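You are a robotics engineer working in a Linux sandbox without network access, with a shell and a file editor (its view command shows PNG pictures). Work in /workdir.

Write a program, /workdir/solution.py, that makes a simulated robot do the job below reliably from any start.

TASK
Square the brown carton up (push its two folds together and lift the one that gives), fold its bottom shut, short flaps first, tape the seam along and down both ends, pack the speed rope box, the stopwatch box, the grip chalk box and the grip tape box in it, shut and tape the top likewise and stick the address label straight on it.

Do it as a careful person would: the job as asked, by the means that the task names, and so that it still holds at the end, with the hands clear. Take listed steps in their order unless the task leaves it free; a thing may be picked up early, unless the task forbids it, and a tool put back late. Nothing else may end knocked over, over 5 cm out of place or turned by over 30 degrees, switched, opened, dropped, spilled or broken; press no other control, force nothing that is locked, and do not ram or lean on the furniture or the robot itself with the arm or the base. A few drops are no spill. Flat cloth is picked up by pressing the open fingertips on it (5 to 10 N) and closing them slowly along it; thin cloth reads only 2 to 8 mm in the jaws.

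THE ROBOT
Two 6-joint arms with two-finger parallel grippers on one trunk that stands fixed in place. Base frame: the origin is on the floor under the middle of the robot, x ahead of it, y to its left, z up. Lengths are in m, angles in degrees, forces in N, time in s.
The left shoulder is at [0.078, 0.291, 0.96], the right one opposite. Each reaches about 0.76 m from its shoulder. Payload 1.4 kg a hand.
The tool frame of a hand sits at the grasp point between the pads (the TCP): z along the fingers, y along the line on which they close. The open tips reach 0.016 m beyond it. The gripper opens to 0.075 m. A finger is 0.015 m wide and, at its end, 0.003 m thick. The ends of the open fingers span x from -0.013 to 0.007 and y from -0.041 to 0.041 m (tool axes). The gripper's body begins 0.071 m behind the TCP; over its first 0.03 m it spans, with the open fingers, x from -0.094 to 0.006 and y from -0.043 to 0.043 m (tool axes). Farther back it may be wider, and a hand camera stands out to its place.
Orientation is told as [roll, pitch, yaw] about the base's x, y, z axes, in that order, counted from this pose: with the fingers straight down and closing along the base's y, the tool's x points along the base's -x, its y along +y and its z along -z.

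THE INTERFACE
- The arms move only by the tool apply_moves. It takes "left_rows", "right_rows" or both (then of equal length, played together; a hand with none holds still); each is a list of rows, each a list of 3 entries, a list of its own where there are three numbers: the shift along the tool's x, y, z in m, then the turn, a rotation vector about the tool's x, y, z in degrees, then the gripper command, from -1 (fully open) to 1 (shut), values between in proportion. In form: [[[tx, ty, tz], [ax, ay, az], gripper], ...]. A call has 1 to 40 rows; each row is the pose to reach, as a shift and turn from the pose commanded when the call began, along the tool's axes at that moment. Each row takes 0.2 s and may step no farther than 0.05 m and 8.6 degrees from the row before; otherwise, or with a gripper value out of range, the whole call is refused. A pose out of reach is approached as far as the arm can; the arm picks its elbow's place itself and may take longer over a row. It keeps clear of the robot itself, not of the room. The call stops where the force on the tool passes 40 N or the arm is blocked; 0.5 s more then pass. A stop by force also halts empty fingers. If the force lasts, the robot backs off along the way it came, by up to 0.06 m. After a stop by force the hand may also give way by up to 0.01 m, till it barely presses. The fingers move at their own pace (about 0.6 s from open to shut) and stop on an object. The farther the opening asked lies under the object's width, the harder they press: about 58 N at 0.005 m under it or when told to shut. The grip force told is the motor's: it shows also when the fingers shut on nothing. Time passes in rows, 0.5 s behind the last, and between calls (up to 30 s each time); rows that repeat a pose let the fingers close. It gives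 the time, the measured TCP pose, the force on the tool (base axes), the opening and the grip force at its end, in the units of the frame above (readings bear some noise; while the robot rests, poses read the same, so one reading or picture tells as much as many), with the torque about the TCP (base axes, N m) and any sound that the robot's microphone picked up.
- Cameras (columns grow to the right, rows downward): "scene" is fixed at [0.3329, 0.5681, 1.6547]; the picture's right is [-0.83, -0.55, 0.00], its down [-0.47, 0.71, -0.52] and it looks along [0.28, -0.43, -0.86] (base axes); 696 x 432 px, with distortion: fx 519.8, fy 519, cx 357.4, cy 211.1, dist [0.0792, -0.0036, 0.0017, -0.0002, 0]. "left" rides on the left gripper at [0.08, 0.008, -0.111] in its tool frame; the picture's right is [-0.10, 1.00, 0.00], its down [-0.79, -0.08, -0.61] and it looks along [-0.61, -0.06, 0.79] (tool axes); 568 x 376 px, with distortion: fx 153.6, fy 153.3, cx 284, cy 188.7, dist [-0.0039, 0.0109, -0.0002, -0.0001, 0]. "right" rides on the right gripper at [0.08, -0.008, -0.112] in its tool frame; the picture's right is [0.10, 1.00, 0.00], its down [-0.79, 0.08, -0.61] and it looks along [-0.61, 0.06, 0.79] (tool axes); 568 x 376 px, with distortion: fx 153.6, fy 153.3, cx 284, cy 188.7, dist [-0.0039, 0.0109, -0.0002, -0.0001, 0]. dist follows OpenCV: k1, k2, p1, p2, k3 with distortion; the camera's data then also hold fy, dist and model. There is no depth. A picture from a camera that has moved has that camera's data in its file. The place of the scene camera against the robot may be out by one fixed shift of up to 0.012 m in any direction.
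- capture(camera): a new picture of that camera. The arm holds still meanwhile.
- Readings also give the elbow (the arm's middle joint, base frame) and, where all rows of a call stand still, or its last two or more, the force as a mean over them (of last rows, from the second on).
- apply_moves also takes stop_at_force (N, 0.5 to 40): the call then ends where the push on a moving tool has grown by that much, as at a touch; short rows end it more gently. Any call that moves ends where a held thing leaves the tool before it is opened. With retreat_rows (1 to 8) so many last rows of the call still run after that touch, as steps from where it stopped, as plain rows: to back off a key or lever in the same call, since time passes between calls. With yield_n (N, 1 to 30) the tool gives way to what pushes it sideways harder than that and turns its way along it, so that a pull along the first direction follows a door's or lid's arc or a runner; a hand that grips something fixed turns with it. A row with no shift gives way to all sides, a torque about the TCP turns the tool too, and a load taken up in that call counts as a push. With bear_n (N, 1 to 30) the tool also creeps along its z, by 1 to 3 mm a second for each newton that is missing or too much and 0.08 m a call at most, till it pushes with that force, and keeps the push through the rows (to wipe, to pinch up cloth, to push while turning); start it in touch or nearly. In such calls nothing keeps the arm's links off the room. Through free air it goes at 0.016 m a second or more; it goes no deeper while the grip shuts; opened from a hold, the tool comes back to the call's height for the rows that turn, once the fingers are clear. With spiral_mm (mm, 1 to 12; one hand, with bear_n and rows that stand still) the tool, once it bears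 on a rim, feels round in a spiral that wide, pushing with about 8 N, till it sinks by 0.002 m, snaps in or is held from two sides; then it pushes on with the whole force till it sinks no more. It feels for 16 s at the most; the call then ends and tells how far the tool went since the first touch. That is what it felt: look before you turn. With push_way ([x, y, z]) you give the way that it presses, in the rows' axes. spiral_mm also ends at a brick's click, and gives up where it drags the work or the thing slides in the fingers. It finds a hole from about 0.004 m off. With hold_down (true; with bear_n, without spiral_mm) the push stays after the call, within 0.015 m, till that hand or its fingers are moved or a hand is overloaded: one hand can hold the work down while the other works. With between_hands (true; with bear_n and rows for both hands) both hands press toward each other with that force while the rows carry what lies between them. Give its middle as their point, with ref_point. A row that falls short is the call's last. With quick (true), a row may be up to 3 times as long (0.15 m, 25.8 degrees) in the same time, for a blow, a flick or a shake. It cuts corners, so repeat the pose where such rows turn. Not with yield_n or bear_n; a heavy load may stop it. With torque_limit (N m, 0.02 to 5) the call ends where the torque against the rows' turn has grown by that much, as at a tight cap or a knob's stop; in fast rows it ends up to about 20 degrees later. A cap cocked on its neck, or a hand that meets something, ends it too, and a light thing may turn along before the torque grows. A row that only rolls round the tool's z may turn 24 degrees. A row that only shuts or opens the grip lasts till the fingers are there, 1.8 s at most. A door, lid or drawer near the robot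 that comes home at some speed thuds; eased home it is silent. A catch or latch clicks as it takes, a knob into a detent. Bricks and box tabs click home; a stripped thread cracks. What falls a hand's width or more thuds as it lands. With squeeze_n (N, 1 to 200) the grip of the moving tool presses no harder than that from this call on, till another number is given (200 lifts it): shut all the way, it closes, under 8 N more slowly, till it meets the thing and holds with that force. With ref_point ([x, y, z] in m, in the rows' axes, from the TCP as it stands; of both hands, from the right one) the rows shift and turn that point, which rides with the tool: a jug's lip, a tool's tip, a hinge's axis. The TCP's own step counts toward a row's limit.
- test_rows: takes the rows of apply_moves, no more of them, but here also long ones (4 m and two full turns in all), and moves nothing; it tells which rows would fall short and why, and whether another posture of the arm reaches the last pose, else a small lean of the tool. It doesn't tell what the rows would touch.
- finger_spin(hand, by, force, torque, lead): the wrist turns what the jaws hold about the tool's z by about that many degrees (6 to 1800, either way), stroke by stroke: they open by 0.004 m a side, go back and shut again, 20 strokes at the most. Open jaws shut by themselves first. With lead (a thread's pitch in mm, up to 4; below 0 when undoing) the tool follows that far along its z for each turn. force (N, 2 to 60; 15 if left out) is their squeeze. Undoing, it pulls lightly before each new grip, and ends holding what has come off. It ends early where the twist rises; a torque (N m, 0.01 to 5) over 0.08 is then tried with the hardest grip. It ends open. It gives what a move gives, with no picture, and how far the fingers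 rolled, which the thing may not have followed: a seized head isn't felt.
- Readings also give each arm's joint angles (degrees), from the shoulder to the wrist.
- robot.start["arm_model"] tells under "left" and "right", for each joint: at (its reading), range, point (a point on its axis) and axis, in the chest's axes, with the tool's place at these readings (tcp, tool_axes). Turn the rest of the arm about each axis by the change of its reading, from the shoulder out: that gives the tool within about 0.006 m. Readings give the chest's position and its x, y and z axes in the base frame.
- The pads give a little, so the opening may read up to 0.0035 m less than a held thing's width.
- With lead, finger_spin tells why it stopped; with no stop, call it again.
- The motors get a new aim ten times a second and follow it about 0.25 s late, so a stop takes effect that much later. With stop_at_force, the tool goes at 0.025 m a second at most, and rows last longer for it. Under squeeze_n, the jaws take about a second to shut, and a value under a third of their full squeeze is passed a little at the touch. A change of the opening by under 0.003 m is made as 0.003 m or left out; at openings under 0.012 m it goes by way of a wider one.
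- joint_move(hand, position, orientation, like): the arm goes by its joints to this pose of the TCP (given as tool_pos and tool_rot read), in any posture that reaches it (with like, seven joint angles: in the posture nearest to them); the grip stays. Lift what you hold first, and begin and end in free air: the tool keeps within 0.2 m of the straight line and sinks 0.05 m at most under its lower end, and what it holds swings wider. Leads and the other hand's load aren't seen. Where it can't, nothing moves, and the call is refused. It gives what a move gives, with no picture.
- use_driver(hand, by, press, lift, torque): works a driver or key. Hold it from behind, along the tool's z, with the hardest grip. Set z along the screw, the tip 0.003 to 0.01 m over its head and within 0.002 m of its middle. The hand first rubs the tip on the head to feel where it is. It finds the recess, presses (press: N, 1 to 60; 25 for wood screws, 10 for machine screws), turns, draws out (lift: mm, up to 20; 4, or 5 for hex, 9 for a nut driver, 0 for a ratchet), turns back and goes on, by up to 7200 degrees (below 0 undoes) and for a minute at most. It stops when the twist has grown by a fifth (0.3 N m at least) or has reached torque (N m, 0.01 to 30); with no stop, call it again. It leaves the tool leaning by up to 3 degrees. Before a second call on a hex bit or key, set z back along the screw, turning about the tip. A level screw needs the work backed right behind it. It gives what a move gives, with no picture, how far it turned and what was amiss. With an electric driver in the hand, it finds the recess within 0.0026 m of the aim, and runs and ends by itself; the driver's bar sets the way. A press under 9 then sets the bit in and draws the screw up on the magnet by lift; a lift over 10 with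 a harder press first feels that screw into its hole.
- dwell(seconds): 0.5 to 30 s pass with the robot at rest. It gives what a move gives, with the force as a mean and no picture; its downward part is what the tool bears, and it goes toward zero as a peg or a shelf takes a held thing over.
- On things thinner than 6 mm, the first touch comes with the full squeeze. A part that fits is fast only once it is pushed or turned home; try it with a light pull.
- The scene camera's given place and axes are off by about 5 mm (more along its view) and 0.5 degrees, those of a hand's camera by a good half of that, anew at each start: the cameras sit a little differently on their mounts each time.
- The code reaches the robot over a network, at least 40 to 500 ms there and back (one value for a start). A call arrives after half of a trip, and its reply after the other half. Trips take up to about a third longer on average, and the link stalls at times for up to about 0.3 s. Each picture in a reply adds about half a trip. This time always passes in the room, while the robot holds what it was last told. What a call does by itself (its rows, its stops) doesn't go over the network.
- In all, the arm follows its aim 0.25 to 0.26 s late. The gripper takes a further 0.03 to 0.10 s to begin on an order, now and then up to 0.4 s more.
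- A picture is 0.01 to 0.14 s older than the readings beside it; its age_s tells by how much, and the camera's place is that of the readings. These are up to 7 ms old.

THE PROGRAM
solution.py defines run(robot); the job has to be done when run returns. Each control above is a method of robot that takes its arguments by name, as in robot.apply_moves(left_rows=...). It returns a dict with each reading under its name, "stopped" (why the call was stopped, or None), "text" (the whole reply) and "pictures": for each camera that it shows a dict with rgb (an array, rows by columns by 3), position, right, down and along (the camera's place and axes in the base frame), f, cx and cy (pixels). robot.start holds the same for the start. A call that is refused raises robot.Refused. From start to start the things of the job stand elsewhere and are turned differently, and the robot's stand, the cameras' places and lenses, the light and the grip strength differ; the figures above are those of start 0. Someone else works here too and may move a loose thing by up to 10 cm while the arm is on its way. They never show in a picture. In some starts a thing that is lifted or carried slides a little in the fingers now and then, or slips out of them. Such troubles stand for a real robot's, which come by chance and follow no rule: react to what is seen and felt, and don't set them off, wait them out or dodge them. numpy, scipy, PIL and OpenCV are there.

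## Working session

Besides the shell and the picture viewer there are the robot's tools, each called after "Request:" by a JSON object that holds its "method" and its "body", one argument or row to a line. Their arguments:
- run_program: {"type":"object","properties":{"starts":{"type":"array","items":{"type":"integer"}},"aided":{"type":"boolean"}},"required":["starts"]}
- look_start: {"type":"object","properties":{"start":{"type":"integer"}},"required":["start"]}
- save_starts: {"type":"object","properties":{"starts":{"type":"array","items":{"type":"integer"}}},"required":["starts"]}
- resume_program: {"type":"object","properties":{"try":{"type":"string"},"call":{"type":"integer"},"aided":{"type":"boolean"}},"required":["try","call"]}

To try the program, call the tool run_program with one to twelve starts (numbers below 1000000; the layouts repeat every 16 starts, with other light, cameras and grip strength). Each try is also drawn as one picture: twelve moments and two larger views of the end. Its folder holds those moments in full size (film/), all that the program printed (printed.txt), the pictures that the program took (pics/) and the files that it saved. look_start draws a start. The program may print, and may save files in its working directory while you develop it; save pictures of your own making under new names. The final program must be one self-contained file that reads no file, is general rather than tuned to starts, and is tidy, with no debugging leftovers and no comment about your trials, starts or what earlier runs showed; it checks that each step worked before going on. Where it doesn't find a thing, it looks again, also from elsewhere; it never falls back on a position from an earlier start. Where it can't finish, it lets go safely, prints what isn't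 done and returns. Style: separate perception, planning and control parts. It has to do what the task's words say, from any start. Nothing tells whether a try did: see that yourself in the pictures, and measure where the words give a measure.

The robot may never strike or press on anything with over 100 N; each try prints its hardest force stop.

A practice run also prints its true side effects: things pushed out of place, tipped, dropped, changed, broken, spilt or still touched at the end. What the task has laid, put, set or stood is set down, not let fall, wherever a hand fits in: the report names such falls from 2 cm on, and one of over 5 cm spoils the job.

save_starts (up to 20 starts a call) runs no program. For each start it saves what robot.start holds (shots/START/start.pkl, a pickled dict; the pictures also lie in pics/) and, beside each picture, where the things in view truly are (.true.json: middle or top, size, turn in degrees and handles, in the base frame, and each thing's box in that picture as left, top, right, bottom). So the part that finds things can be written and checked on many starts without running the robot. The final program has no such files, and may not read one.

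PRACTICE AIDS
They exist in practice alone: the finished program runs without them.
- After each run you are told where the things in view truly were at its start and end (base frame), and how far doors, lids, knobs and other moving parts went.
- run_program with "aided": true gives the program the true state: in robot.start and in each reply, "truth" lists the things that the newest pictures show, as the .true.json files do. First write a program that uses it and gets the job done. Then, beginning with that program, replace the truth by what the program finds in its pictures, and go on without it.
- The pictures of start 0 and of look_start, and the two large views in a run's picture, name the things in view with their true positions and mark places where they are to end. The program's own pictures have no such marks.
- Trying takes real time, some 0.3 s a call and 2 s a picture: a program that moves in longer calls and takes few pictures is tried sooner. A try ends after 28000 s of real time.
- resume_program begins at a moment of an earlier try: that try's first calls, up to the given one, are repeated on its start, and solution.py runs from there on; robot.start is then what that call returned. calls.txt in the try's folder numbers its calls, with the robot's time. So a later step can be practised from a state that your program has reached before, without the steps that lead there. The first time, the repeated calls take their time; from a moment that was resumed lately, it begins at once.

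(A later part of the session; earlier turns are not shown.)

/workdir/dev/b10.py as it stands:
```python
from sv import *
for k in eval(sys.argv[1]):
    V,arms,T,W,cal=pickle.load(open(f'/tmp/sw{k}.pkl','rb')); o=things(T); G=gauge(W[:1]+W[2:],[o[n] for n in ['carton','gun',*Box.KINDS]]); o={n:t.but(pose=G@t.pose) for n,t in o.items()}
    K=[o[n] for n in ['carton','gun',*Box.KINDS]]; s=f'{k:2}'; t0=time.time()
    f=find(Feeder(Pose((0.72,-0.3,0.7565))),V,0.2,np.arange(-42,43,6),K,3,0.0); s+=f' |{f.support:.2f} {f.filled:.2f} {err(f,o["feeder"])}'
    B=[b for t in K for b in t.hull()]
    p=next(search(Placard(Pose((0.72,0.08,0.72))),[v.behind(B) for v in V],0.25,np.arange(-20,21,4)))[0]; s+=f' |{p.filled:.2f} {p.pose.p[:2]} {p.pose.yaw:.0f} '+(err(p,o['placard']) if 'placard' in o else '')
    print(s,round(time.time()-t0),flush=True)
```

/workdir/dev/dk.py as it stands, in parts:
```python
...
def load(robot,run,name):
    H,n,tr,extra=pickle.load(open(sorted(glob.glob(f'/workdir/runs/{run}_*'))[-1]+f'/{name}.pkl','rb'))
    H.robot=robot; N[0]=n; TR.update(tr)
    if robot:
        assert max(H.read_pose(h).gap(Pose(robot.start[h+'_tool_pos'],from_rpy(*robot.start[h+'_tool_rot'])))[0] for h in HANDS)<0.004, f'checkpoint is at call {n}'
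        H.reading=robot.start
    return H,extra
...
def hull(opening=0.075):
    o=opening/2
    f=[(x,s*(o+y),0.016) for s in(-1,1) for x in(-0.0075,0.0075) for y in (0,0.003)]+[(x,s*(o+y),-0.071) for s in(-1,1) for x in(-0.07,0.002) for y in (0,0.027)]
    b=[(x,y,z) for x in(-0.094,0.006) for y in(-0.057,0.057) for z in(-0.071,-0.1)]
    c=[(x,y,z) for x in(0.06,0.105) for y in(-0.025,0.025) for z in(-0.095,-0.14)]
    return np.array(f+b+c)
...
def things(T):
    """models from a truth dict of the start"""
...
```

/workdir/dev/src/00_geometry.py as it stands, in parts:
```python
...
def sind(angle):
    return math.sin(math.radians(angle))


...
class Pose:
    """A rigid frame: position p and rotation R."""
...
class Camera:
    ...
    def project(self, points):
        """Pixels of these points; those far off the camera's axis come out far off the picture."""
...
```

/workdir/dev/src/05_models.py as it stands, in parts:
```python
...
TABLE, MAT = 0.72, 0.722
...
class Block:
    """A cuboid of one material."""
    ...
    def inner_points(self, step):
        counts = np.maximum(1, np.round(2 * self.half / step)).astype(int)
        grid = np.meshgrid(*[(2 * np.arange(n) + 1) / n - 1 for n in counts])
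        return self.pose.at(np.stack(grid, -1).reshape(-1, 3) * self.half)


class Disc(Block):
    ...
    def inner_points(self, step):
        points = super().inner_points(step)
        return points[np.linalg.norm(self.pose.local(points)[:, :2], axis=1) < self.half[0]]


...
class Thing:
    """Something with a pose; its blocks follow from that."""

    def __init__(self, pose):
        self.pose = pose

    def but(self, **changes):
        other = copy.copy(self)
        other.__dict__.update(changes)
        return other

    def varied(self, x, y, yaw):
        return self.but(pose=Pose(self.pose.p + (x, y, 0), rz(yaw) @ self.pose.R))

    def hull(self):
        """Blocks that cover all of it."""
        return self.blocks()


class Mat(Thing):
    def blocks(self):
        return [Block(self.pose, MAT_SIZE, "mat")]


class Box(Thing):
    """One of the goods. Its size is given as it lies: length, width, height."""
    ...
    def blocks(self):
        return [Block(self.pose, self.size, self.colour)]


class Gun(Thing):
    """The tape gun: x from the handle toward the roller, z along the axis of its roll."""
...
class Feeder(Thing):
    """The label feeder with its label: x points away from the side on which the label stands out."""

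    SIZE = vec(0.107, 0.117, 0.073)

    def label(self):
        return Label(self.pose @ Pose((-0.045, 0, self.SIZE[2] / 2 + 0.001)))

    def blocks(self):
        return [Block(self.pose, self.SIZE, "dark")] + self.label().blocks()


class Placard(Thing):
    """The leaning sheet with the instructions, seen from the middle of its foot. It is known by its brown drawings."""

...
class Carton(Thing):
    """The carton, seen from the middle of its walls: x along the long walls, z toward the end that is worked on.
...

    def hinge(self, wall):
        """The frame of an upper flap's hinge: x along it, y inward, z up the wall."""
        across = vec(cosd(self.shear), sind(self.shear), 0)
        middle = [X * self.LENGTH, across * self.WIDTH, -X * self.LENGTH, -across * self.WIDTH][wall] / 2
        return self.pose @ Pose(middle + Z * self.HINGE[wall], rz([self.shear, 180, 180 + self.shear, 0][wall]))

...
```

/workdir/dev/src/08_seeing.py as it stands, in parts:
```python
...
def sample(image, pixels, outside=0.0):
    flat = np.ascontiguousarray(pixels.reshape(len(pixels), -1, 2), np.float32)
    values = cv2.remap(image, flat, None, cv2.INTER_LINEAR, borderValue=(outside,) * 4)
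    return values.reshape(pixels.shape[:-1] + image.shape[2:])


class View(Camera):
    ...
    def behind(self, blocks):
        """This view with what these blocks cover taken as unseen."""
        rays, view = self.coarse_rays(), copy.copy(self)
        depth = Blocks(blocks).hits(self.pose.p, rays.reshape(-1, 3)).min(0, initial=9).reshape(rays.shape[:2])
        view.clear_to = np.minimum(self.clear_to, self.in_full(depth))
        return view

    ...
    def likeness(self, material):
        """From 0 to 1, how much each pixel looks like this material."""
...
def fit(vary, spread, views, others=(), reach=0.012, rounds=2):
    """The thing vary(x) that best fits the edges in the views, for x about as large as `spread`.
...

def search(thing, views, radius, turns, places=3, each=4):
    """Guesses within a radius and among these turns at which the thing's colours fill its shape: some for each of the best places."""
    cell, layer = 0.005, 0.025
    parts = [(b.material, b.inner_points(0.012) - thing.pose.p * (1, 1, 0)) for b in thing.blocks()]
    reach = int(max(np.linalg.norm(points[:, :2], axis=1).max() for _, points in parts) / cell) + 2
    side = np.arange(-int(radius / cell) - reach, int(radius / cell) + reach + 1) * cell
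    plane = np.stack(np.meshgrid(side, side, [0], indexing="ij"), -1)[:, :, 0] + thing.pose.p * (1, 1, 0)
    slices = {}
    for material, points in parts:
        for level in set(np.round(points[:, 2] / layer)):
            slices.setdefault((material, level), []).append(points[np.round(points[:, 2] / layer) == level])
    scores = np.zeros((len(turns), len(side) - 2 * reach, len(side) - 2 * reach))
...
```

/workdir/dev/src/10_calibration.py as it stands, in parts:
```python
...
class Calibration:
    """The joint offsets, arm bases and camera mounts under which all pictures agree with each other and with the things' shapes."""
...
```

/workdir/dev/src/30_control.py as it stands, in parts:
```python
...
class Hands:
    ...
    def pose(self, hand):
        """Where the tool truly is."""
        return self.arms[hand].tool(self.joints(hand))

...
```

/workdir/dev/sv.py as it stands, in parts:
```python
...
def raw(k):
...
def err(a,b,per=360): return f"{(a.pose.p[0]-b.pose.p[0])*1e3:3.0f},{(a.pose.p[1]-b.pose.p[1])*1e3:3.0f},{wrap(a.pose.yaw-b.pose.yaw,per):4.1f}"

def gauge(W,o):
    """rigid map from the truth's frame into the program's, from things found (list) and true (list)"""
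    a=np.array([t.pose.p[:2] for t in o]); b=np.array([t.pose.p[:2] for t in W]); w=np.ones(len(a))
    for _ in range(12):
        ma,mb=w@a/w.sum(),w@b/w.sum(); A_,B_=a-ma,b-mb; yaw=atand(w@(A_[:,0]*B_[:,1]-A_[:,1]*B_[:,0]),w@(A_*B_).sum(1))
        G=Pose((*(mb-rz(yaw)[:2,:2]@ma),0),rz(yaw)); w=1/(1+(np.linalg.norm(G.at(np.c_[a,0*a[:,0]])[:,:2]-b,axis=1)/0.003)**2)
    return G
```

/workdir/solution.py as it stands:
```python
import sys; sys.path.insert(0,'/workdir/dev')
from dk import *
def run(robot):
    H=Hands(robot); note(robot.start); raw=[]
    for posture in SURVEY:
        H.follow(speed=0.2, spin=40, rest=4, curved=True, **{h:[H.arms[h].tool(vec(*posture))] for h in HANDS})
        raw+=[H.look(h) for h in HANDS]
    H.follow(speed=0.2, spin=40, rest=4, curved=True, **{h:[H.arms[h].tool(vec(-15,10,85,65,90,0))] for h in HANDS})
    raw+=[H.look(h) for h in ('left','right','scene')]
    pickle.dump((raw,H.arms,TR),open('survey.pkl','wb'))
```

```bash
cd /workdir/dev; python3 - <<'E'
p='src/05_models.py'; s=open(p).read()
s=s.replace('''        return [Block(self.pose, self.SIZE, "dark")] + self.label().blocks()
''','''        return [Block(self.pose, self.SIZE, "dark")] + self.label().blocks()

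    def marks(self):
        return [Block(self.pose @ Pose((-0.05, 0, -0.012)), (0.004, 0.115, 0.048), "dark")] + self.label().blocks()
''')
s=s.replace('''        """Blocks that cover all of it."""
        return self.blocks()
''','''        """Blocks that cover all of it."""
        return self.blocks()

    def marks(self):
        """Blocks whose colours it shows from every side."""
        return self.blocks()
''')
open(p,'w').write(s)
p='src/08_seeing.py'; s=open(p).read()
s=s.replace("thing.pose.p * (1, 1, 0)) for b in thing.blocks()]","thing.pose.p * (1, 1, 0)) for b in thing.marks()]")
open(p,'w').write(s)
E
sed -i '/B=\[b for t in K/d;/p=next(search/d' b10.py
export OMP_NUM_THREADS=1 OPENBLAS_NUM_THREADS=1; python3 b10.py 'range(8)' > /tmp/o1 & python3 b10.py 'range(8,16)' > /tmp/o2; wait; cat /tmp/o1 /tmp/o2
```

```text
 0 |0.38 0.87  -4, -1, 0.0 2
 1 |0.26 0.79  -0, -1,-0.5 2
 2 |0.27 0.85  -1, -1,-0.7 2
 3 |0.23 0.84  -1, -0,-0.4 2
 4 |0.34 0.85  -4, -3,-1.3 2
 5 |0.30 0.78  -1, -1,-0.4 2
 6 |0.29 0.86  -1, -1,-0.6 2
 7 |0.31 0.82  -0, -1, 0.1 2
 8 |0.26 0.78   2,  0, 0.7 2
 9 |0.26 0.69  -1, -1,-0.0 2
10 |0.25 0.82  -4, -2,-0.8 2
11 |0.28 0.86  -2, -1,-0.3 2
12 |0.35 0.73   1,  1,-0.2 2
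13 |0.25 0.80  -0, -2,-0.2 2
14 |0.31 0.78  -4, -2,-0.1 2
15 |0.32 0.87  -2, -1, 0.3 2
```

```bash
cd /workdir/dev; cat > b15.py <<'E'
from sv import *
for k,n in ((11,'speed rope box'),(10,'grip tape box')):
    V,arms,T,W,cal=pickle.load(open(f'/tmp/sw{k}.pkl','rb')); o=things(T); G=gauge(W[:1]+W[2:],[o[n] for n in ['carton','gun',*Box.KINDS]]); o={n:t.but(pose=G@t.pose) for n,t in o.items()}
    B=[b for m in ('carton','gun','feeder') for b in o[m].hull()]; U=[v.behind(B) for v in V]; print(o[n].pose.p,o[n].pose.yaw,fit(o[n].varied,(0.008,0.008,8),V,B).support)
    for gs in search(Box(n,Pose((0.52,0.05,0.72+Box.KINDS[n][1][2]/2))),U,0.42,np.arange(0,180,6)):
        print([(g.pose.p[:2].round(3).tolist(),round(g.pose.yaw),round(float(g.filled),2),round(float(fit(g.varied,(0.008,0.008,8),V,B).support),2)) for g in gs])
E
python3 b15.py
```

```text
[0.5142 0.3221 0.738 ] 134.0036670905876 0.4925971433337573
[([0.245, 0.025], 96, 0.67, 0.1), ([0.25, 0.045], 96, 0.67, 0.11), ([0.235, 0.04], 78, 0.67, 0.11), ([0.24, 0.065], 78, 0.67, 0.1)]
[([0.245, 0.09], 78, 0.66, 0.11), ([0.235, -0.365], 108, 0.66, 0.09), ([0.245, 0.09], 96, 0.65, 0.11), ([0.245, 0.09], 60, 0.64, 0.12)]
[([0.235, -0.345], 102, 0.64, 0.09), ([0.51, -0.03], 96, 0.64, 0.1), ([0.5, -0.025], 78, 0.64, 0.07), ([0.49, -0.02], 96, 0.64, 0.1)]
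[ 0.692  -0.0524  0.737 ] 68.7764882614887 0.5810516122602725
[([0.685, -0.055], 66, 0.84, 0.58), ([0.685, -0.055], 90, 0.82, 0.35), ([0.685, -0.05], 48, 0.79, 0.41), ([0.69, -0.035], 72, 0.76, 0.58)]
[([0.7, 0.01], 90, 0.37, 0.21), ([0.71, 0.01], 72, 0.37, 0.19), ([0.71, 0.01], 54, 0.36, 0.16), ([0.69, 0.01], 108, 0.35, 0.2)]
[([0.685, -0.12], 114, 0.32, 0.19), ([0.67, -0.12], 78, 0.32, 0.19), ([0.675, -0.12], 96, 0.32, 0.15), ([0.66, -0.12], 60, 0.29, 0.2)]
```

```bash
cd /workdir/dev; python3 - <<'E'
p='src/08_seeing.py'; s=open(p).read()
a=s.index('def search('); 
s=s[:a]+'''def search(thing, views, extent, turns, places=3, each=4):
    """Guesses at which the thing's colours fill its shape, within this extent (x, y) about its pose and among these turns.

    Yields some guesses for each of the best places."""
    cell, layer = 0.005, 0.025
    parts = [(b.material, b.inner_points(0.012) - thing.pose.p * (1, 1, 0)) for b in thing.marks()]
    reach = int(max(np.linalg.norm(points[:, :2], axis=1).max() for _, points in parts) / cell) + 2
    xs, ys = [np.arange(-int(half / cell) - reach, int(half / cell) + reach + 1) * cell for half in extent]
    plane = np.stack(np.meshgrid(xs, ys, [0], indexing="ij"), -1)[:, :, 0] + thing.pose.p * (1, 1, 0)
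    slices = {}
    for material, points in parts:
        for level in set(np.round(points[:, 2] / layer)):
            slices.setdefault((material, level), []).append(points[np.round(points[:, 2] / layer) == level])
    scores = np.zeros((len(turns), len(xs) - 2 * reach, len(ys) - 2 * reach))
    for (material, _), points in slices.items():
        points = np.vstack(points)
        level, votes, seen = plane + Z * points[:, 2].mean(), 0, 0
        for view in views:
            pixels = view.project(level)
            shows = view.shows(level, pixels)
            votes, seen = votes + shows * sample(view.likeness(material), pixels), seen + shows
        votes = ((votes + 0.1) / (seen + 1)).astype(np.float32)
        for k, turn in enumerate(turns):
            cells = np.round((points @ rz(turn).T)[:, :2] / cell).astype(int) + reach
            stamp = np.zeros((2 * reach + 1, 2 * reach + 1), np.float32)
            np.add.at(stamp, tuple(cells.T), 1)
            scores[k] += cv2.matchTemplate(votes, stamp, cv2.TM_CCORR)
    scores /= sum(len(points) for _, points in parts)
    for _ in range(places):
        guesses, around = [], np.unravel_index(scores.argmax(), scores.shape)[1:]
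        for _ in range(each):
            k, i, j = np.unravel_index(scores.argmax(), scores.shape)
            guesses.append(thing.varied(xs[i + reach], ys[j + reach], turns[k]).but(filled=scores[k, i, j]))
            scores[abs(np.array(turns) - turns[k]) < 16, max(i - 3, 0):i + 4, max(j - 3, 0):j + 4] = 0
        scores[:, max(around[0] - 12, 0):around[0] + 13, max(around[1] - 12, 0):around[1] + 13] = 0
        yield guesses


def hulls(things):
    return [block for thing in things for block in thing.hull()]


def find(thing, views, extent, turns, known=(), each=4):
    """The thing where the views show it, within an extent about its pose and at one of these turns from it; or None."""
    others = hulls(known)
    for guesses in search(thing, [view.behind(others) for view in views], extent, turns, each=each):
        best = max((fit(guess.varied, (0.008, 0.008, 8), views, others, 0.014) for guess in guesses), key=lambda t: t.score)
        best = max(best, fit(best.varied, (0.014, 0.014, 10), views, others, 0.022), key=lambda t: t.score)
        if best.support > thing.SUPPORT:
            return best
    return None
'''
open(p,'w').write(s)
p='src/05_models.py'; s=open(p).read()
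s=s.replace('''    """Something with a pose; its blocks follow from that."""

''','''    """Something with a pose; its blocks follow from that."""

    SUPPORT = 0.3  # the share of its edges that pictures must show for it to count as found

''')
s=s.replace('''    SIZE = vec(0.107, 0.117, 0.073)
''','''    SIZE, SUPPORT = vec(0.107, 0.117, 0.073), 0.18
''')
s=s.replace('''class Mat(Thing):
''','''class Mat(Thing):
    SUPPORT = 0.2

''')
s=s.replace('''    def hinge(self, wall):''','''    @classmethod
    def lying(cls, x, y, yaw, shear):
        """The carton on its long wall, with the flaps of the bottom toward its frame's -y."""
        return cls(Pose((x, y, MAT + 0.002 + cls.WIDTH / 2 * sind(shear)), rz(yaw) @ rx(90)), shear)

    def hinge(self, wall):''')
open(p,'w').write(s)
open('src/10_calibration.py','a').write('''

def take_stock(arms, views):
    """Calibrates the arms on views of the whole table and returns the things in them by name; None for those not found."""
    calibration, things = Calibration(arms, views), {}

    def add(name, *guess, **settings):
        things[name] = find(guess[0], views, *guess[1:], [t for t in things.values() if t and type(t) is not Mat], **settings)

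    def refine(*stages):
        names = [name for name, thing in things.items() if thing]
        for reach, blur in stages:
            things.update(zip(names, calibration.refine([things[name] for name in names], reach, blur)))

    add("carton", Carton.lying(0.45, -0.08, -90, 3.4), (0.2, 0.25), np.arange(-96, 97, 6), each=2)
    add("mat", Mat(Pose((0.45, -0.1, MAT - 0.001))), (0.16, 0.2), np.arange(-8, 9, 4), each=1)
    add("tape gun", Gun(Pose((0.5, -0.42, Gun.HEIGHT))), (0.22, 0.25), np.arange(0, 360, 6), each=2)
    if all(things.values()):
        refine((0.025, 7), (0.015, 3), (0.008, 1.5))
        middle = things["mat"].pose.p
        add("label feeder", Feeder(Pose((middle[0] + 0.26, -0.3, TABLE + Feeder.SIZE[2] / 2))), (0.15, 0.25), np.arange(-48, 49, 6))
        for name, (_, size) in Box.KINDS.items():
            add(name, Box(name, Pose((middle[0] + 0.1, 0.05, TABLE + size[2] / 2))), (0.23, 0.48), np.arange(0, 180, 6))
        refine((0.015, 3), (0.008, 1.5), (0.006, 1))
        masked = [view.behind(hulls(filter(None, things.values()))) for view in views]
        placard = next(search(Placard(Pose((middle[0] + 0.28, 0.08, TABLE))), masked, (0.15, 0.3), np.arange(-20, 21, 4)))[0]
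        if placard.filled > 0.35:
            things["placard"] = placard
    return things
''')
E
cat > b5.py <<'E'
from sv import *
for k in eval(sys.argv[1]):
    V,arms,T=raw(k); o=things(T); t0=time.time(); s=f'{k:2}'; W=take_stock(arms,V); o['tape gun']=o['gun']; o['label feeder']=o['feeder']
    N_=[n for n in ['carton','tape gun',*Box.KINDS] if W.get(n)]; G=gauge([W[n] for n in N_],[o[n] for n in N_]); o={n:t.but(pose=G@t.pose) for n,t in o.items()}
    for n,f in W.items(): s+=' |'+(' none' if f is None else err(f,o[n],180 if "box" in n else 360) if n in o else f'{n[0]} {f.pose.yaw-G.yaw:4.1f}')
    print(s,round(time.time()-t0),flush=True)
    for v in V: v.cache={}
    pickle.dump((V,arms,T,W,G),open(f'/workdir/dev/cal/sw{k}.pkl','wb'))
E
export OMP_NUM_THREADS=1 OPENBLAS_NUM_THREADS=1; python3 b5.py 'range(8)' > /tmp/o1 2>&1 & python3 b5.py 'range(8,16)' > /tmp/o2 2>&1; wait; cat /tmp/o1 /tmp/o2
```

```text
 0 | -1,  1,-0.5 |m -0.1 |  1,  1, 0.2 | -1,  0, 0.3 |  0, -1, 0.2 | -1, -0,-0.9 |  0,  0,-0.2 | -0, -0,-0.1 |p  0.9 16
 1 | -1,  1,-0.5 |m  0.1 |  1, -1,-0.2 | -1, -1,-0.7 |  0,  1,-0.3 | -0,  0,-0.0 | -1, -1, 0.2 |  0,  0,-0.0 |p  5.3 15
 2 |  0,  0, 0.0 |m  0.1 | -0,  0, 0.3 | -1, -1,-0.6 |  0,  0, 0.0 | -0,  0,-0.1 |  0, -0, 0.4 | -0, -0, 0.3 |p -0.1 16
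 3 |  0,  0, 0.4 |m -0.1 |  0, -1,-0.2 | -1, -0,-0.7 | -0,  0, 0.0 |-13, -7,87.3 |  0,  0,-0.4 |  0,  0, 0.1 |p  3.9 15
 4 | -0,  1, 0.2 |m  0.0 |  0, -0,-0.1 | -1, -1,-0.9 | -0, -0, 0.0 |  0, -0,-0.1 | -0, -1,-1.1 |  0, -0, 0.4 | -3,  1,-1.2 14
 5 |  1,  1,-0.2 |m  0.0 | -0,  0, 0.1 |  0, -1,-0.3 | -0, -0,-0.0 | -0, -0,-0.1 |  0, -0, 0.6 |  0, -0, 0.4 | -3,  7,-2.3 15
 6 | -1,  0,-0.6 |m  0.0 |  1,  1, 0.2 | -0, -1,-0.4 |  1, -0,-0.7 | -0,  0,-0.1 | -0, -1,-0.1 | -0, -0,-0.3 | -2,  4,-1.9 15
 7 |  0,  0,-0.0 |m  0.1 |  0,  0,-0.2 | -0, -1, 0.1 | -0,  0,-0.3 |  0,  0,-0.2 | -0, -0,-0.1 |  0, -1,-0.6 | -1, -0,-0.0 15
 8 | -0,  1,-0.0 |m -0.0 |  0,  0, 0.4 |  2, -0, 0.3 |  0, -0,-0.3 | -1, -1,-0.7 |  1, -0,-0.2 |  0,  0,-0.9 |  7,  5, 2.4 16
 9 |  1,  0,-0.2 |m -0.0 | -0,  0,-0.1 | -1, -1, 0.1 |  0,  0, 0.2 |  0, -0,-0.2 | -1, -1,-0.4 | -1,  0,-0.1 |  1,  0,-0.5 16
10 |  2,  1, 0.2 |m -0.2 |  0,  0, 0.1 | -2, -1,-0.5 | -0,  0,-0.4 | -0, -1,-0.3 | -1, -1,-0.8 | none | 10,  4, 0.6 16
11 |  0,  0, 0.4 |m  0.0 |  0,  1,-0.6 | -1, -1,-0.4 | none | -0, -1,-0.7 | -1, -0,-0.4 | -0,  0, 0.1 |p  0.9 15
12 | -0,  1,-0.5 |m  0.4 | -0, -1, 0.4 |  1,  1,-0.2 |  0,  0, 0.4 |  0,  0, 0.4 |  0,  0,-0.3 | -0, -1,-0.1 |p -6.5 15
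13 | -1,  0,-0.5 |m -0.0 |  0,  0,-0.0 | -0, -2,-0.2 |  0,  0,-0.7 |  0, -0,-0.3 |  0, -0,-0.3 | -0,  0,-1.2 | -1, -4, 2.5 15
14 | -0,  1, 0.1 |m -0.1 |  0, -0,-0.0 | -2, -1,-0.0 | -0,  1, 0.3 |  0, -1,-0.2 | -0, -1,-0.5 | -0,  0, 0.4 |p  4.9 14
15 | -1,  1,-0.3 |m  0.2 |  0, -0, 0.7 | -1, -1, 0.2 | -0, -0, 0.4 |  0, -0, 0.4 |  0,  0, 0.3 |  0, -0,-0.3 |p  0.9 15
```

```bash
cd /workdir/runs; for r in 010 025 033 046 057 058 059 060 063; do echo "=== $r"; grep -v '^import\|^from' ${r}_start9/solution.py; done
```

```text
=== 010
def run(robot):
    H=fresh(robot,9); C=Pose(TR['C']['centre'],rz(TR['C']['yaw'])); C.p[2]=0.722
    RL=from_rpy(-42,-10,0); u=C.R[:,0]
    def RR(a): return from_rpy(18-0.3*a,-10,0)
    H.follow(curved=True,left=[Way(tip(C.at(-0.115,0,0.12),RL),SHUT)],right=[Way(tip(C.at(0.275,0,0.12),RR(0)),SHUT)])
    H.follow(left=[tip(C.at(-0.115,0,0.02),RL)],right=[tip(C.at(0.275,0,0.02),RR(0))],rest=3)
    H.follow(left=[Way(tip(C.at(-0.115,0,0.0),RL),push=-2*Z)],right=[tip(C.at(0.275,0,0.003),RR(0))],speed=0.03,rest=3); show(H)
    H.follow(left=[tip(C.at(-0.104,0,0),RL)],right=[tip(C.at(0.253,0,0.003),RR(0))],speed=0.03,rest=3); show(H)
    def ways(a):
        d=C.R@A(0.2+0.15*cosd(a),0,0.15*sind(a)); L=np.linalg.norm(d); d/=L
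        F=min(22,0.7*L/(0.03*sind(max(a,1)))+1)
        c=C.at(0.1+0.15*cosd(a),0,0.004+0.15*sind(a)); R=RR(a); at=A(0,0.005,0.010)
        return Way(push=F*(d@u)*u-2*Z),Way(Pose(c-R@at,R),push=-F*d,at=at)
    last=2
    for a in (2,10,20,30,45,60,75,90):
        w=[ways(x) for x in np.linspace(last,a,4)[1:]]; last=a
        H.follow(left=[x[0] for x in w],right=[x[1] for x in w],speed=0.04,rest=2); show(H)
        H.look('right'); carton(a)
    H.look('scene'); H.look('left')
    save('sq',H,C=C)
    for a in (75,60,45):
        w=[ways(x) for x in np.linspace(last,a,4)[1:]]; last=a
        for x in w: x[0].push=-2*Z; x[1].push=FREE
        H.follow(left=[x[0] for x in w],right=[x[1] for x in w],speed=0.04,rest=2); show(H,'right')
        H.look('right'); carton(a)
    H.shift('right',A(0,-0.05,0.03)); H.look('right'); carton(); H.call('dwell',seconds=10); H.look('scene'); carton()
=== 025
def run(robot):
    H,e=load(robot,'010','sq')
    C=Pose(TR['C']['centre'],rz(TR['C']['yaw'])); C.p[2]=0.722
    def way(a,F,out=0):
        d=C.R@A(0.2+0.15*cosd(a),0,0.15*sind(a)); d=unit(unit(d)+0.4*Z)
        c=C.at(0.1+(0.152+out)*cosd(a)+0.003+out,0,0.005+(0.152+out)*sind(a)); R=from_rpy(-9,-10-np.clip(a-96,0,30)*0.7,0); at=A(0,0.005,0.004)
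        return Way(Pose(c-R@at,R),push=-F*d,at=at)
    H.move('right',way(102,3),speed=0.04)
    H.move('left',Way(push=FREE),Way(H.target('left')+A(0,0.06,0.07)),H.target('left')+A(-0.05,0.25,0.2))
    H.move('right',*[way(a,3) for a in np.linspace(102,130,7)[1:]],speed=0.04,rest=3); H.look('right'); print(short())
    for a in (120,110,100,90):
        H.move('right',way(a+5,0,0.004),way(a,0,0.004),speed=0.04,rest=3); H.look('right'); print('  back',a,short())
    H.shift('right',A(0,-0.05,0.04),speed=0.08); H.look('right'); print(short()); H.call('dwell',seconds=10); H.look('right'); print(short())
=== 033
def run(robot):
    H=resume(robot,'025',38); a=79.6; h='right'
    C=Pose(TR['C']['centre'],rz(TR['C']['yaw'])); C.p[2]=0.722
    T0=Pose(C.at(0.146*cosd(a),0,0.002+0.146*sind(a)-0.073),C.R)
    g=lambda T,bend,depth=0.055: tool(T,bend,0.0,30,1,depth)
    P=g(T0,45); back=-C.R[:,1]
    H.move(h,Way(P+0.04*back+0.06*Z-0.12*Y,OPEN),P+0.04*back-0.015*Z,curved=True); H.move(h,P-0.015*Z,speed=0.06); H.look(h); carton()
    H.move(h,Way(P,grip_for(0.03)),speed=0.04); H.set_grip(h,SHUT,20); show(H,h); H.look(h); carton(); H.look('left')
    H.load[h]=(0.7,A(0,0,0))
    e0=T0.at(0,0.123,0); e0[2]=0.722; yaw=-90; e1=A(0.45-0.075,-0.06,0.722)
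    def T(phi,t,lift): return onedge(e0+t*(e1-e0)+lift*Z,C.yaw+t*(yaw-C.yaw),phi)
    for phi,t,lift,bend,f in ((20,0.3,0,30,0),(33,0.7,0.005,15,0),(33,1,0.005,10,0),(35,1,0,10,1),(50,1,0,0,2),(65,1,0,0,2),(80,1,0,0,1)):
        H.move(h,Way(g(T(phi,t,lift),bend),push=-f*Z),speed=0.08,rest=2); H.look('scene'); print(phi,T(phi,t,lift).at(0,0,-0.073),end=''); carton()
    show(H,h); H.load[h]=None
    H.move(h,*[Way(grip=grip_for(w),push=FREE) for w in (0.015,0.03,0.045,0.06,0.075)],rest=2); H.look('scene'); carton()
    H.move(h,g(T(84,1,0),0,0.11),speed=0.06); H.look(h); H.look('left'); H.look('scene'); carton()
=== 046
def run(robot):
    H=resume(robot,'045',147)
    B=Pose((0.441,-0.052,0.846),rz(-90))
    take(H,B,'left',-1); H.look('left'); state('front taken'); leave(H,'right'); H.shift('right',A(0,-0.1,0))
    crease(H,B,'right',[(5,0,-.046,.064),(10,.15,-.046,.064),(18,.25,-.046,.064),(32,.22,-.04,.062),(45,.22,-.035,.06),(60,.22,-.02,.058),(90,.22,0,.052),(110,.25,0,.05),(125,.25,0,.05),(140,.25,0,.05)],True)
    H.look('scene')
=== 057
def run(robot):
    H=resume(robot,'046',177); mock=hasattr(robot,'MOCK')
    B0=Pose((0.445,-0.052,0.846),rz(-89)); B=Pose((0.485,-0.06,0.846),rz(-35))
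    def see(tag): H.look('scene'); state(tag); force(H)
    H.move('right',H.target('right')+A(-0.03,-0.1,0.04)); home(H,'right')
    G=B0.inverse()@H.target('left')
    H.move('left',Way(push=FREE),*[B0.blend(B,t)@G for t in (0.25,0.5,0.75,1)],speed=0.06,rest=3)
    leave(H,'left'); H.look('left'); state('turned')
    if not mock: B=truebody()
    print(B.p,B.yaw)
    far=turn_flap(H,B,'left',1,68,lambda t:0); next(far)
    H.move('right',Way(presser(B,0.1),OPEN),curved=True); H.move('right',presser(B,0.03),Way(presser(B,0),push=-3*Z),speed=0.06,rest=3); see('pressed')
    next(far)
    H.move('right',Way(presser(B,0.02)-0.01*B.R[:,1],push=FREE),presser(B,0.1),presser(B,0.1)-0.15*B.R[:,1],speed=0.08)
    next(far); see('far')
    H.shift('left',0.04*Z-0.05*B.R[:,1]-0.02*B.R[:,0])
    for _ in turn_flap(H,B,'left',-1,68,lambda t:0): pass
    H.look('left'); state('near')
    if not mock: B=truebody()
    def ways(th,M,r=0.055,out=0,up=0):
        w={h:sidefold(B,h,th,r,out) for h in HANDS}; print('  clear',round(between(w['left'][0],w['right'][0]),3),[round(ARMS[h].margin(w[h][0])) for h in HANDS])
        return {h:[Way(T+up*Z,SHUT,M/r*n)] for h,(T,n) in w.items()}
    H.shift('left',0.06*Z)
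    H.follow(curved=True,**ways(28,0,out=0.015,up=0.04)); H.follow(speed=0.06,rest=2,**ways(28,0,out=0.012))
    for th,M in ((35,.1),(45,.25),(60,.32),(75,.33),(92,.4)): H.follow(speed=0.04,rest=1,**ways(th,M))
    see('shut')
    for th in (70,50): H.follow(speed=0.05,**ways(th,0))
    H.follow(**ways(45,0,out=0.03,up=0.02)); see('free')
    home(H,'right')
    takegun(H,truegun(),GN); H.shift('right',0.04*Z); putgun(H,Pose(A(0.42,-0.44,0.749),rz(58)),GN); H.look('right')
    takegun(H,Pose(A(0.42,-0.44,0.749),rz(58)) if mock else truegun(),GR); H.shift('right',0.12*Z,rest=3); H.look('left')
    if not mock: B=truebody()
    H.move('left',Way(astride(B,45,0.04)[0],OPEN),curved=True); H.move('left',astride(B,45,0.005)[0],speed=0.05)
    H.move('left',*[Way(*astride(B,th),push=-f*Z) for th,f in ((55,5),(65,9),(75,12),(85,14),(90,16))],speed=0.04,rest=3); see('straddle'); H.look('left'); print(B.p,B.yaw)
=== 058
def run(robot):
    H=resume(robot,'057',237)
    def see(tag): H.look('scene'); state(tag); force(H)
    B=truebody(); print(B.p,B.yaw)
    H.move('left',Way(astride(B,45,0.04)[0],OPEN),curved=True); H.move('left',astride(B,45,0.005)[0],speed=0.05)
    H.move('left',*[Way(*astride(B,th),push=-f*Z) for th,f in ((55,5),(65,9),(75,12),(85,14),(90,16))],speed=0.04,rest=3); see('straddle'); H.look('left')
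    B=truebody(); print(B.p,B.yaw)
    T=Taper(H,B,B.yaw+180); st=T.step; T.hold=16; W=T.W
    st(-0.14,0.03,80,look=False,curved=True,speed=0.1); st(-0.135,-0.05,85,look=False); st(-0.115,-0.05,85,(5,0)); st(-0.115,-0.005,85,(5,0),False)
    st(-0.115,0.0,85,(1,0),False); st(-0.112,0.024,82,look=False); st(-0.09,0.022,80,look=False); st(-0.09,0.012,80,(0,-5),False); st(-0.04,0.012,80,(1,-5),False); st(0.0,0.012,80,(1,-5))
    T.hold=0
    H.move('left',Way(push=FREE),H.target('left')+0.03*Z,Way(H.target('left')+0.04*Z+0.03*B.R[:,1],SHUT),holder(W,0.03),speed=0.08); H.move('left',holder(W),Way(push=-12*Z),speed=0.05,rest=2); T.see('holder')
    T.hold=12
    st(0.05,0.012,60,(1,-5),False); st(0.09,0.012,45,(1,-5)); st(0.097,0.012,42,(0,-1),False); st(0.125,0.02,38,look=False); st(0.125,-0.008,38,look=False); st(0.115,-0.01,38,(-5,0)); st(0.115,-0.05,38,(-5,0))
    st(0.115,-0.05,50,(-3,0)); st(0.12,-0.05,62,(-3,0)); st(0.15,-0.05,62)
    T.tile(60)
=== 059
def run(robot):
    H=resume(robot,'058',267)
    B=Pose((0.4861,-0.0667,0.846),rz(-31))
    T=Taper(H,B,149); st=T.step; T.hold=12
    st(0.124,-0.03,34); st(0.115,-0.03,34,(-1.5,0)); st(0.115,-0.03,34,(-3,0),False); st(0.115,-0.052,34,(-3,0))
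    st(0.115,-0.052,48,(-3,0)); st(0.12,-0.052,62,(-3,0)); st(0.14,-0.052,62); st(0.15,0.02,62)
    T.tile(50)
=== 060
def run(robot):
    H=resume(robot,'059',289)
    def see(tag): H.look('scene'); state(tag); force(H); print('     inside',TR['C inside']['top'])
    H.move('left',Way(push=FREE),H.target('left')+A(0,0.03,0.05)); H.move('left',H.arms['left'].tool(A(-15,25,75,50,80,0)),curved=True)
    H.shift('right',0.04*Z)
    G=Pose((0.42,-0.44,0.749),rz(58)); H.move('right',(G+0.25*Z)@GR,curved=True); putgun(H,G,GR); home(H); H.look('left'); H.look('scene')
    B=truebody(); print(B.p,B.yaw)
    HD={'left':(90,78),'right':(75,70)}
    def ways(B,t,roll,f,out=0,up=0):
        return {h:[Way(sidetip(B,h,-0.028,27,HD[h][0]+t*(HD[h][1]-HD[h][0]),-38-roll,out)+up*Z,SHUT,SG[h]*f*B.R[:,1]+(0.45*Z if 0 else 0))] for h in HANDS}
    def seq(*ws,**k): H.follow(**{h:[w[h][0] for w in ws] for h in HANDS},**k)
    seq(ways(B,0,0,0,0.04,0.1),curved=True); seq(ways(B,0,0,0,0.02),speed=0.08); seq(ways(B,0,0,0),speed=0.04); seq(ways(B,0,0,6),rest=2); see('held')
    E=Pose((0.45,-0.07,0.846))
    for h in HANDS: H.load[h]=(0.45,TIP)
    seq(*[ways(B.blend(E,t)+0.01*Z,t,0,6) for t in (0,0.5,1)],ways(E+0.055*Z,1,0,6),speed=0.06,rest=2); see('lifted')
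    for r in (45,90,135,180,195):
        seq(ways(E+0.055*Z,1,r,6),spin=35,rest=2); see(r)
    seq(ways(E-0.018*Z,1,195,6),speed=0.05,rest=2); see('down')
    for h in HANDS: H.load[h]=None
    seq(ways(E-0.018*Z,1,195,0),ways(E-0.018*Z,1,195,0,0.025),speed=0.04); seq(ways(E-0.018*Z,1,170,0,0.06,0.12)); see('free')
=== 063
def run(robot):
    H=resume(robot,'062',367)
    def see(tag): H.look('scene'); state(tag); force(H); print('     inside',TR['C inside'].get('top'),TR['C inside'].get('centre'))
    def seq(*ws,**k): H.follow(**{h:[w[h] for w in ws] for h in HANDS},**k)
    def ways(p,yaw,th,f,out=0,down=0):
        R=rz(yaw); return {h:Way(tip(p-SG[h]*(0.080+out)*R[:,1],R@from_rpy(SG[h]*40,-th,0)),SHUT,SG[h]*f*R[:,1]-down*Z) for h in HANDS}
    t=TR['C inside']; p=A(*t['top'][:2],0.834); yaw=t['yaw']
    # corners relative to the grip in the rolling plane (x,z)
    pts=np.array([(x,z) for x in(-0.103,0.103) for z in(-0.112,0.063)])
    E=A(0.45,-0.07,0)
    for step in (0,1):
        hgt=lambda a:0.722-(pts@A(-sind(a+90*step),cosd(a+90*step))).min()
        seq(ways(p+0.05*Z,yaw,70,0,0.04),curved=True); seq(ways(p,yaw,70,0,0.015),speed=0.08); seq(ways(p,yaw,70,0),speed=0.04); seq(ways(p,yaw,70,9),rest=2); see('held')
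        for h in HANDS: H.load[h]=(0.45,TIP)
        seq(ways(p+0.012*Z,yaw,70,9),*[ways(A(*(p+(E-p)*min(1,a/40))[:2],hgt(a)+0.012),yaw*max(0,1-a/40),70-a,9) for a in (10,20,30,40)],speed=0.06,rest=2); see(40)
        seq(*[ways(E+(hgt(a)+0.012)*Z,0,70-a,9) for a in (50,60,70,80,85)],speed=0.06,rest=2); see(85)
        for h in HANDS: H.load[h]=None
        p=E+hgt(90)*Z; yaw=0
        seq(ways(p,0,-15,9),ways(p,0,-15,5,0,1),speed=0.03,rest=2); see('down')
        seq(ways(p,0,-15,0),ways(p,0,-15,0,0.03),speed=0.04); see('free')
        seq(ways(p+0.06*Z,0,10,0,0.05))
    home(H); see('end'); H.look('left'); H.look('right')
```

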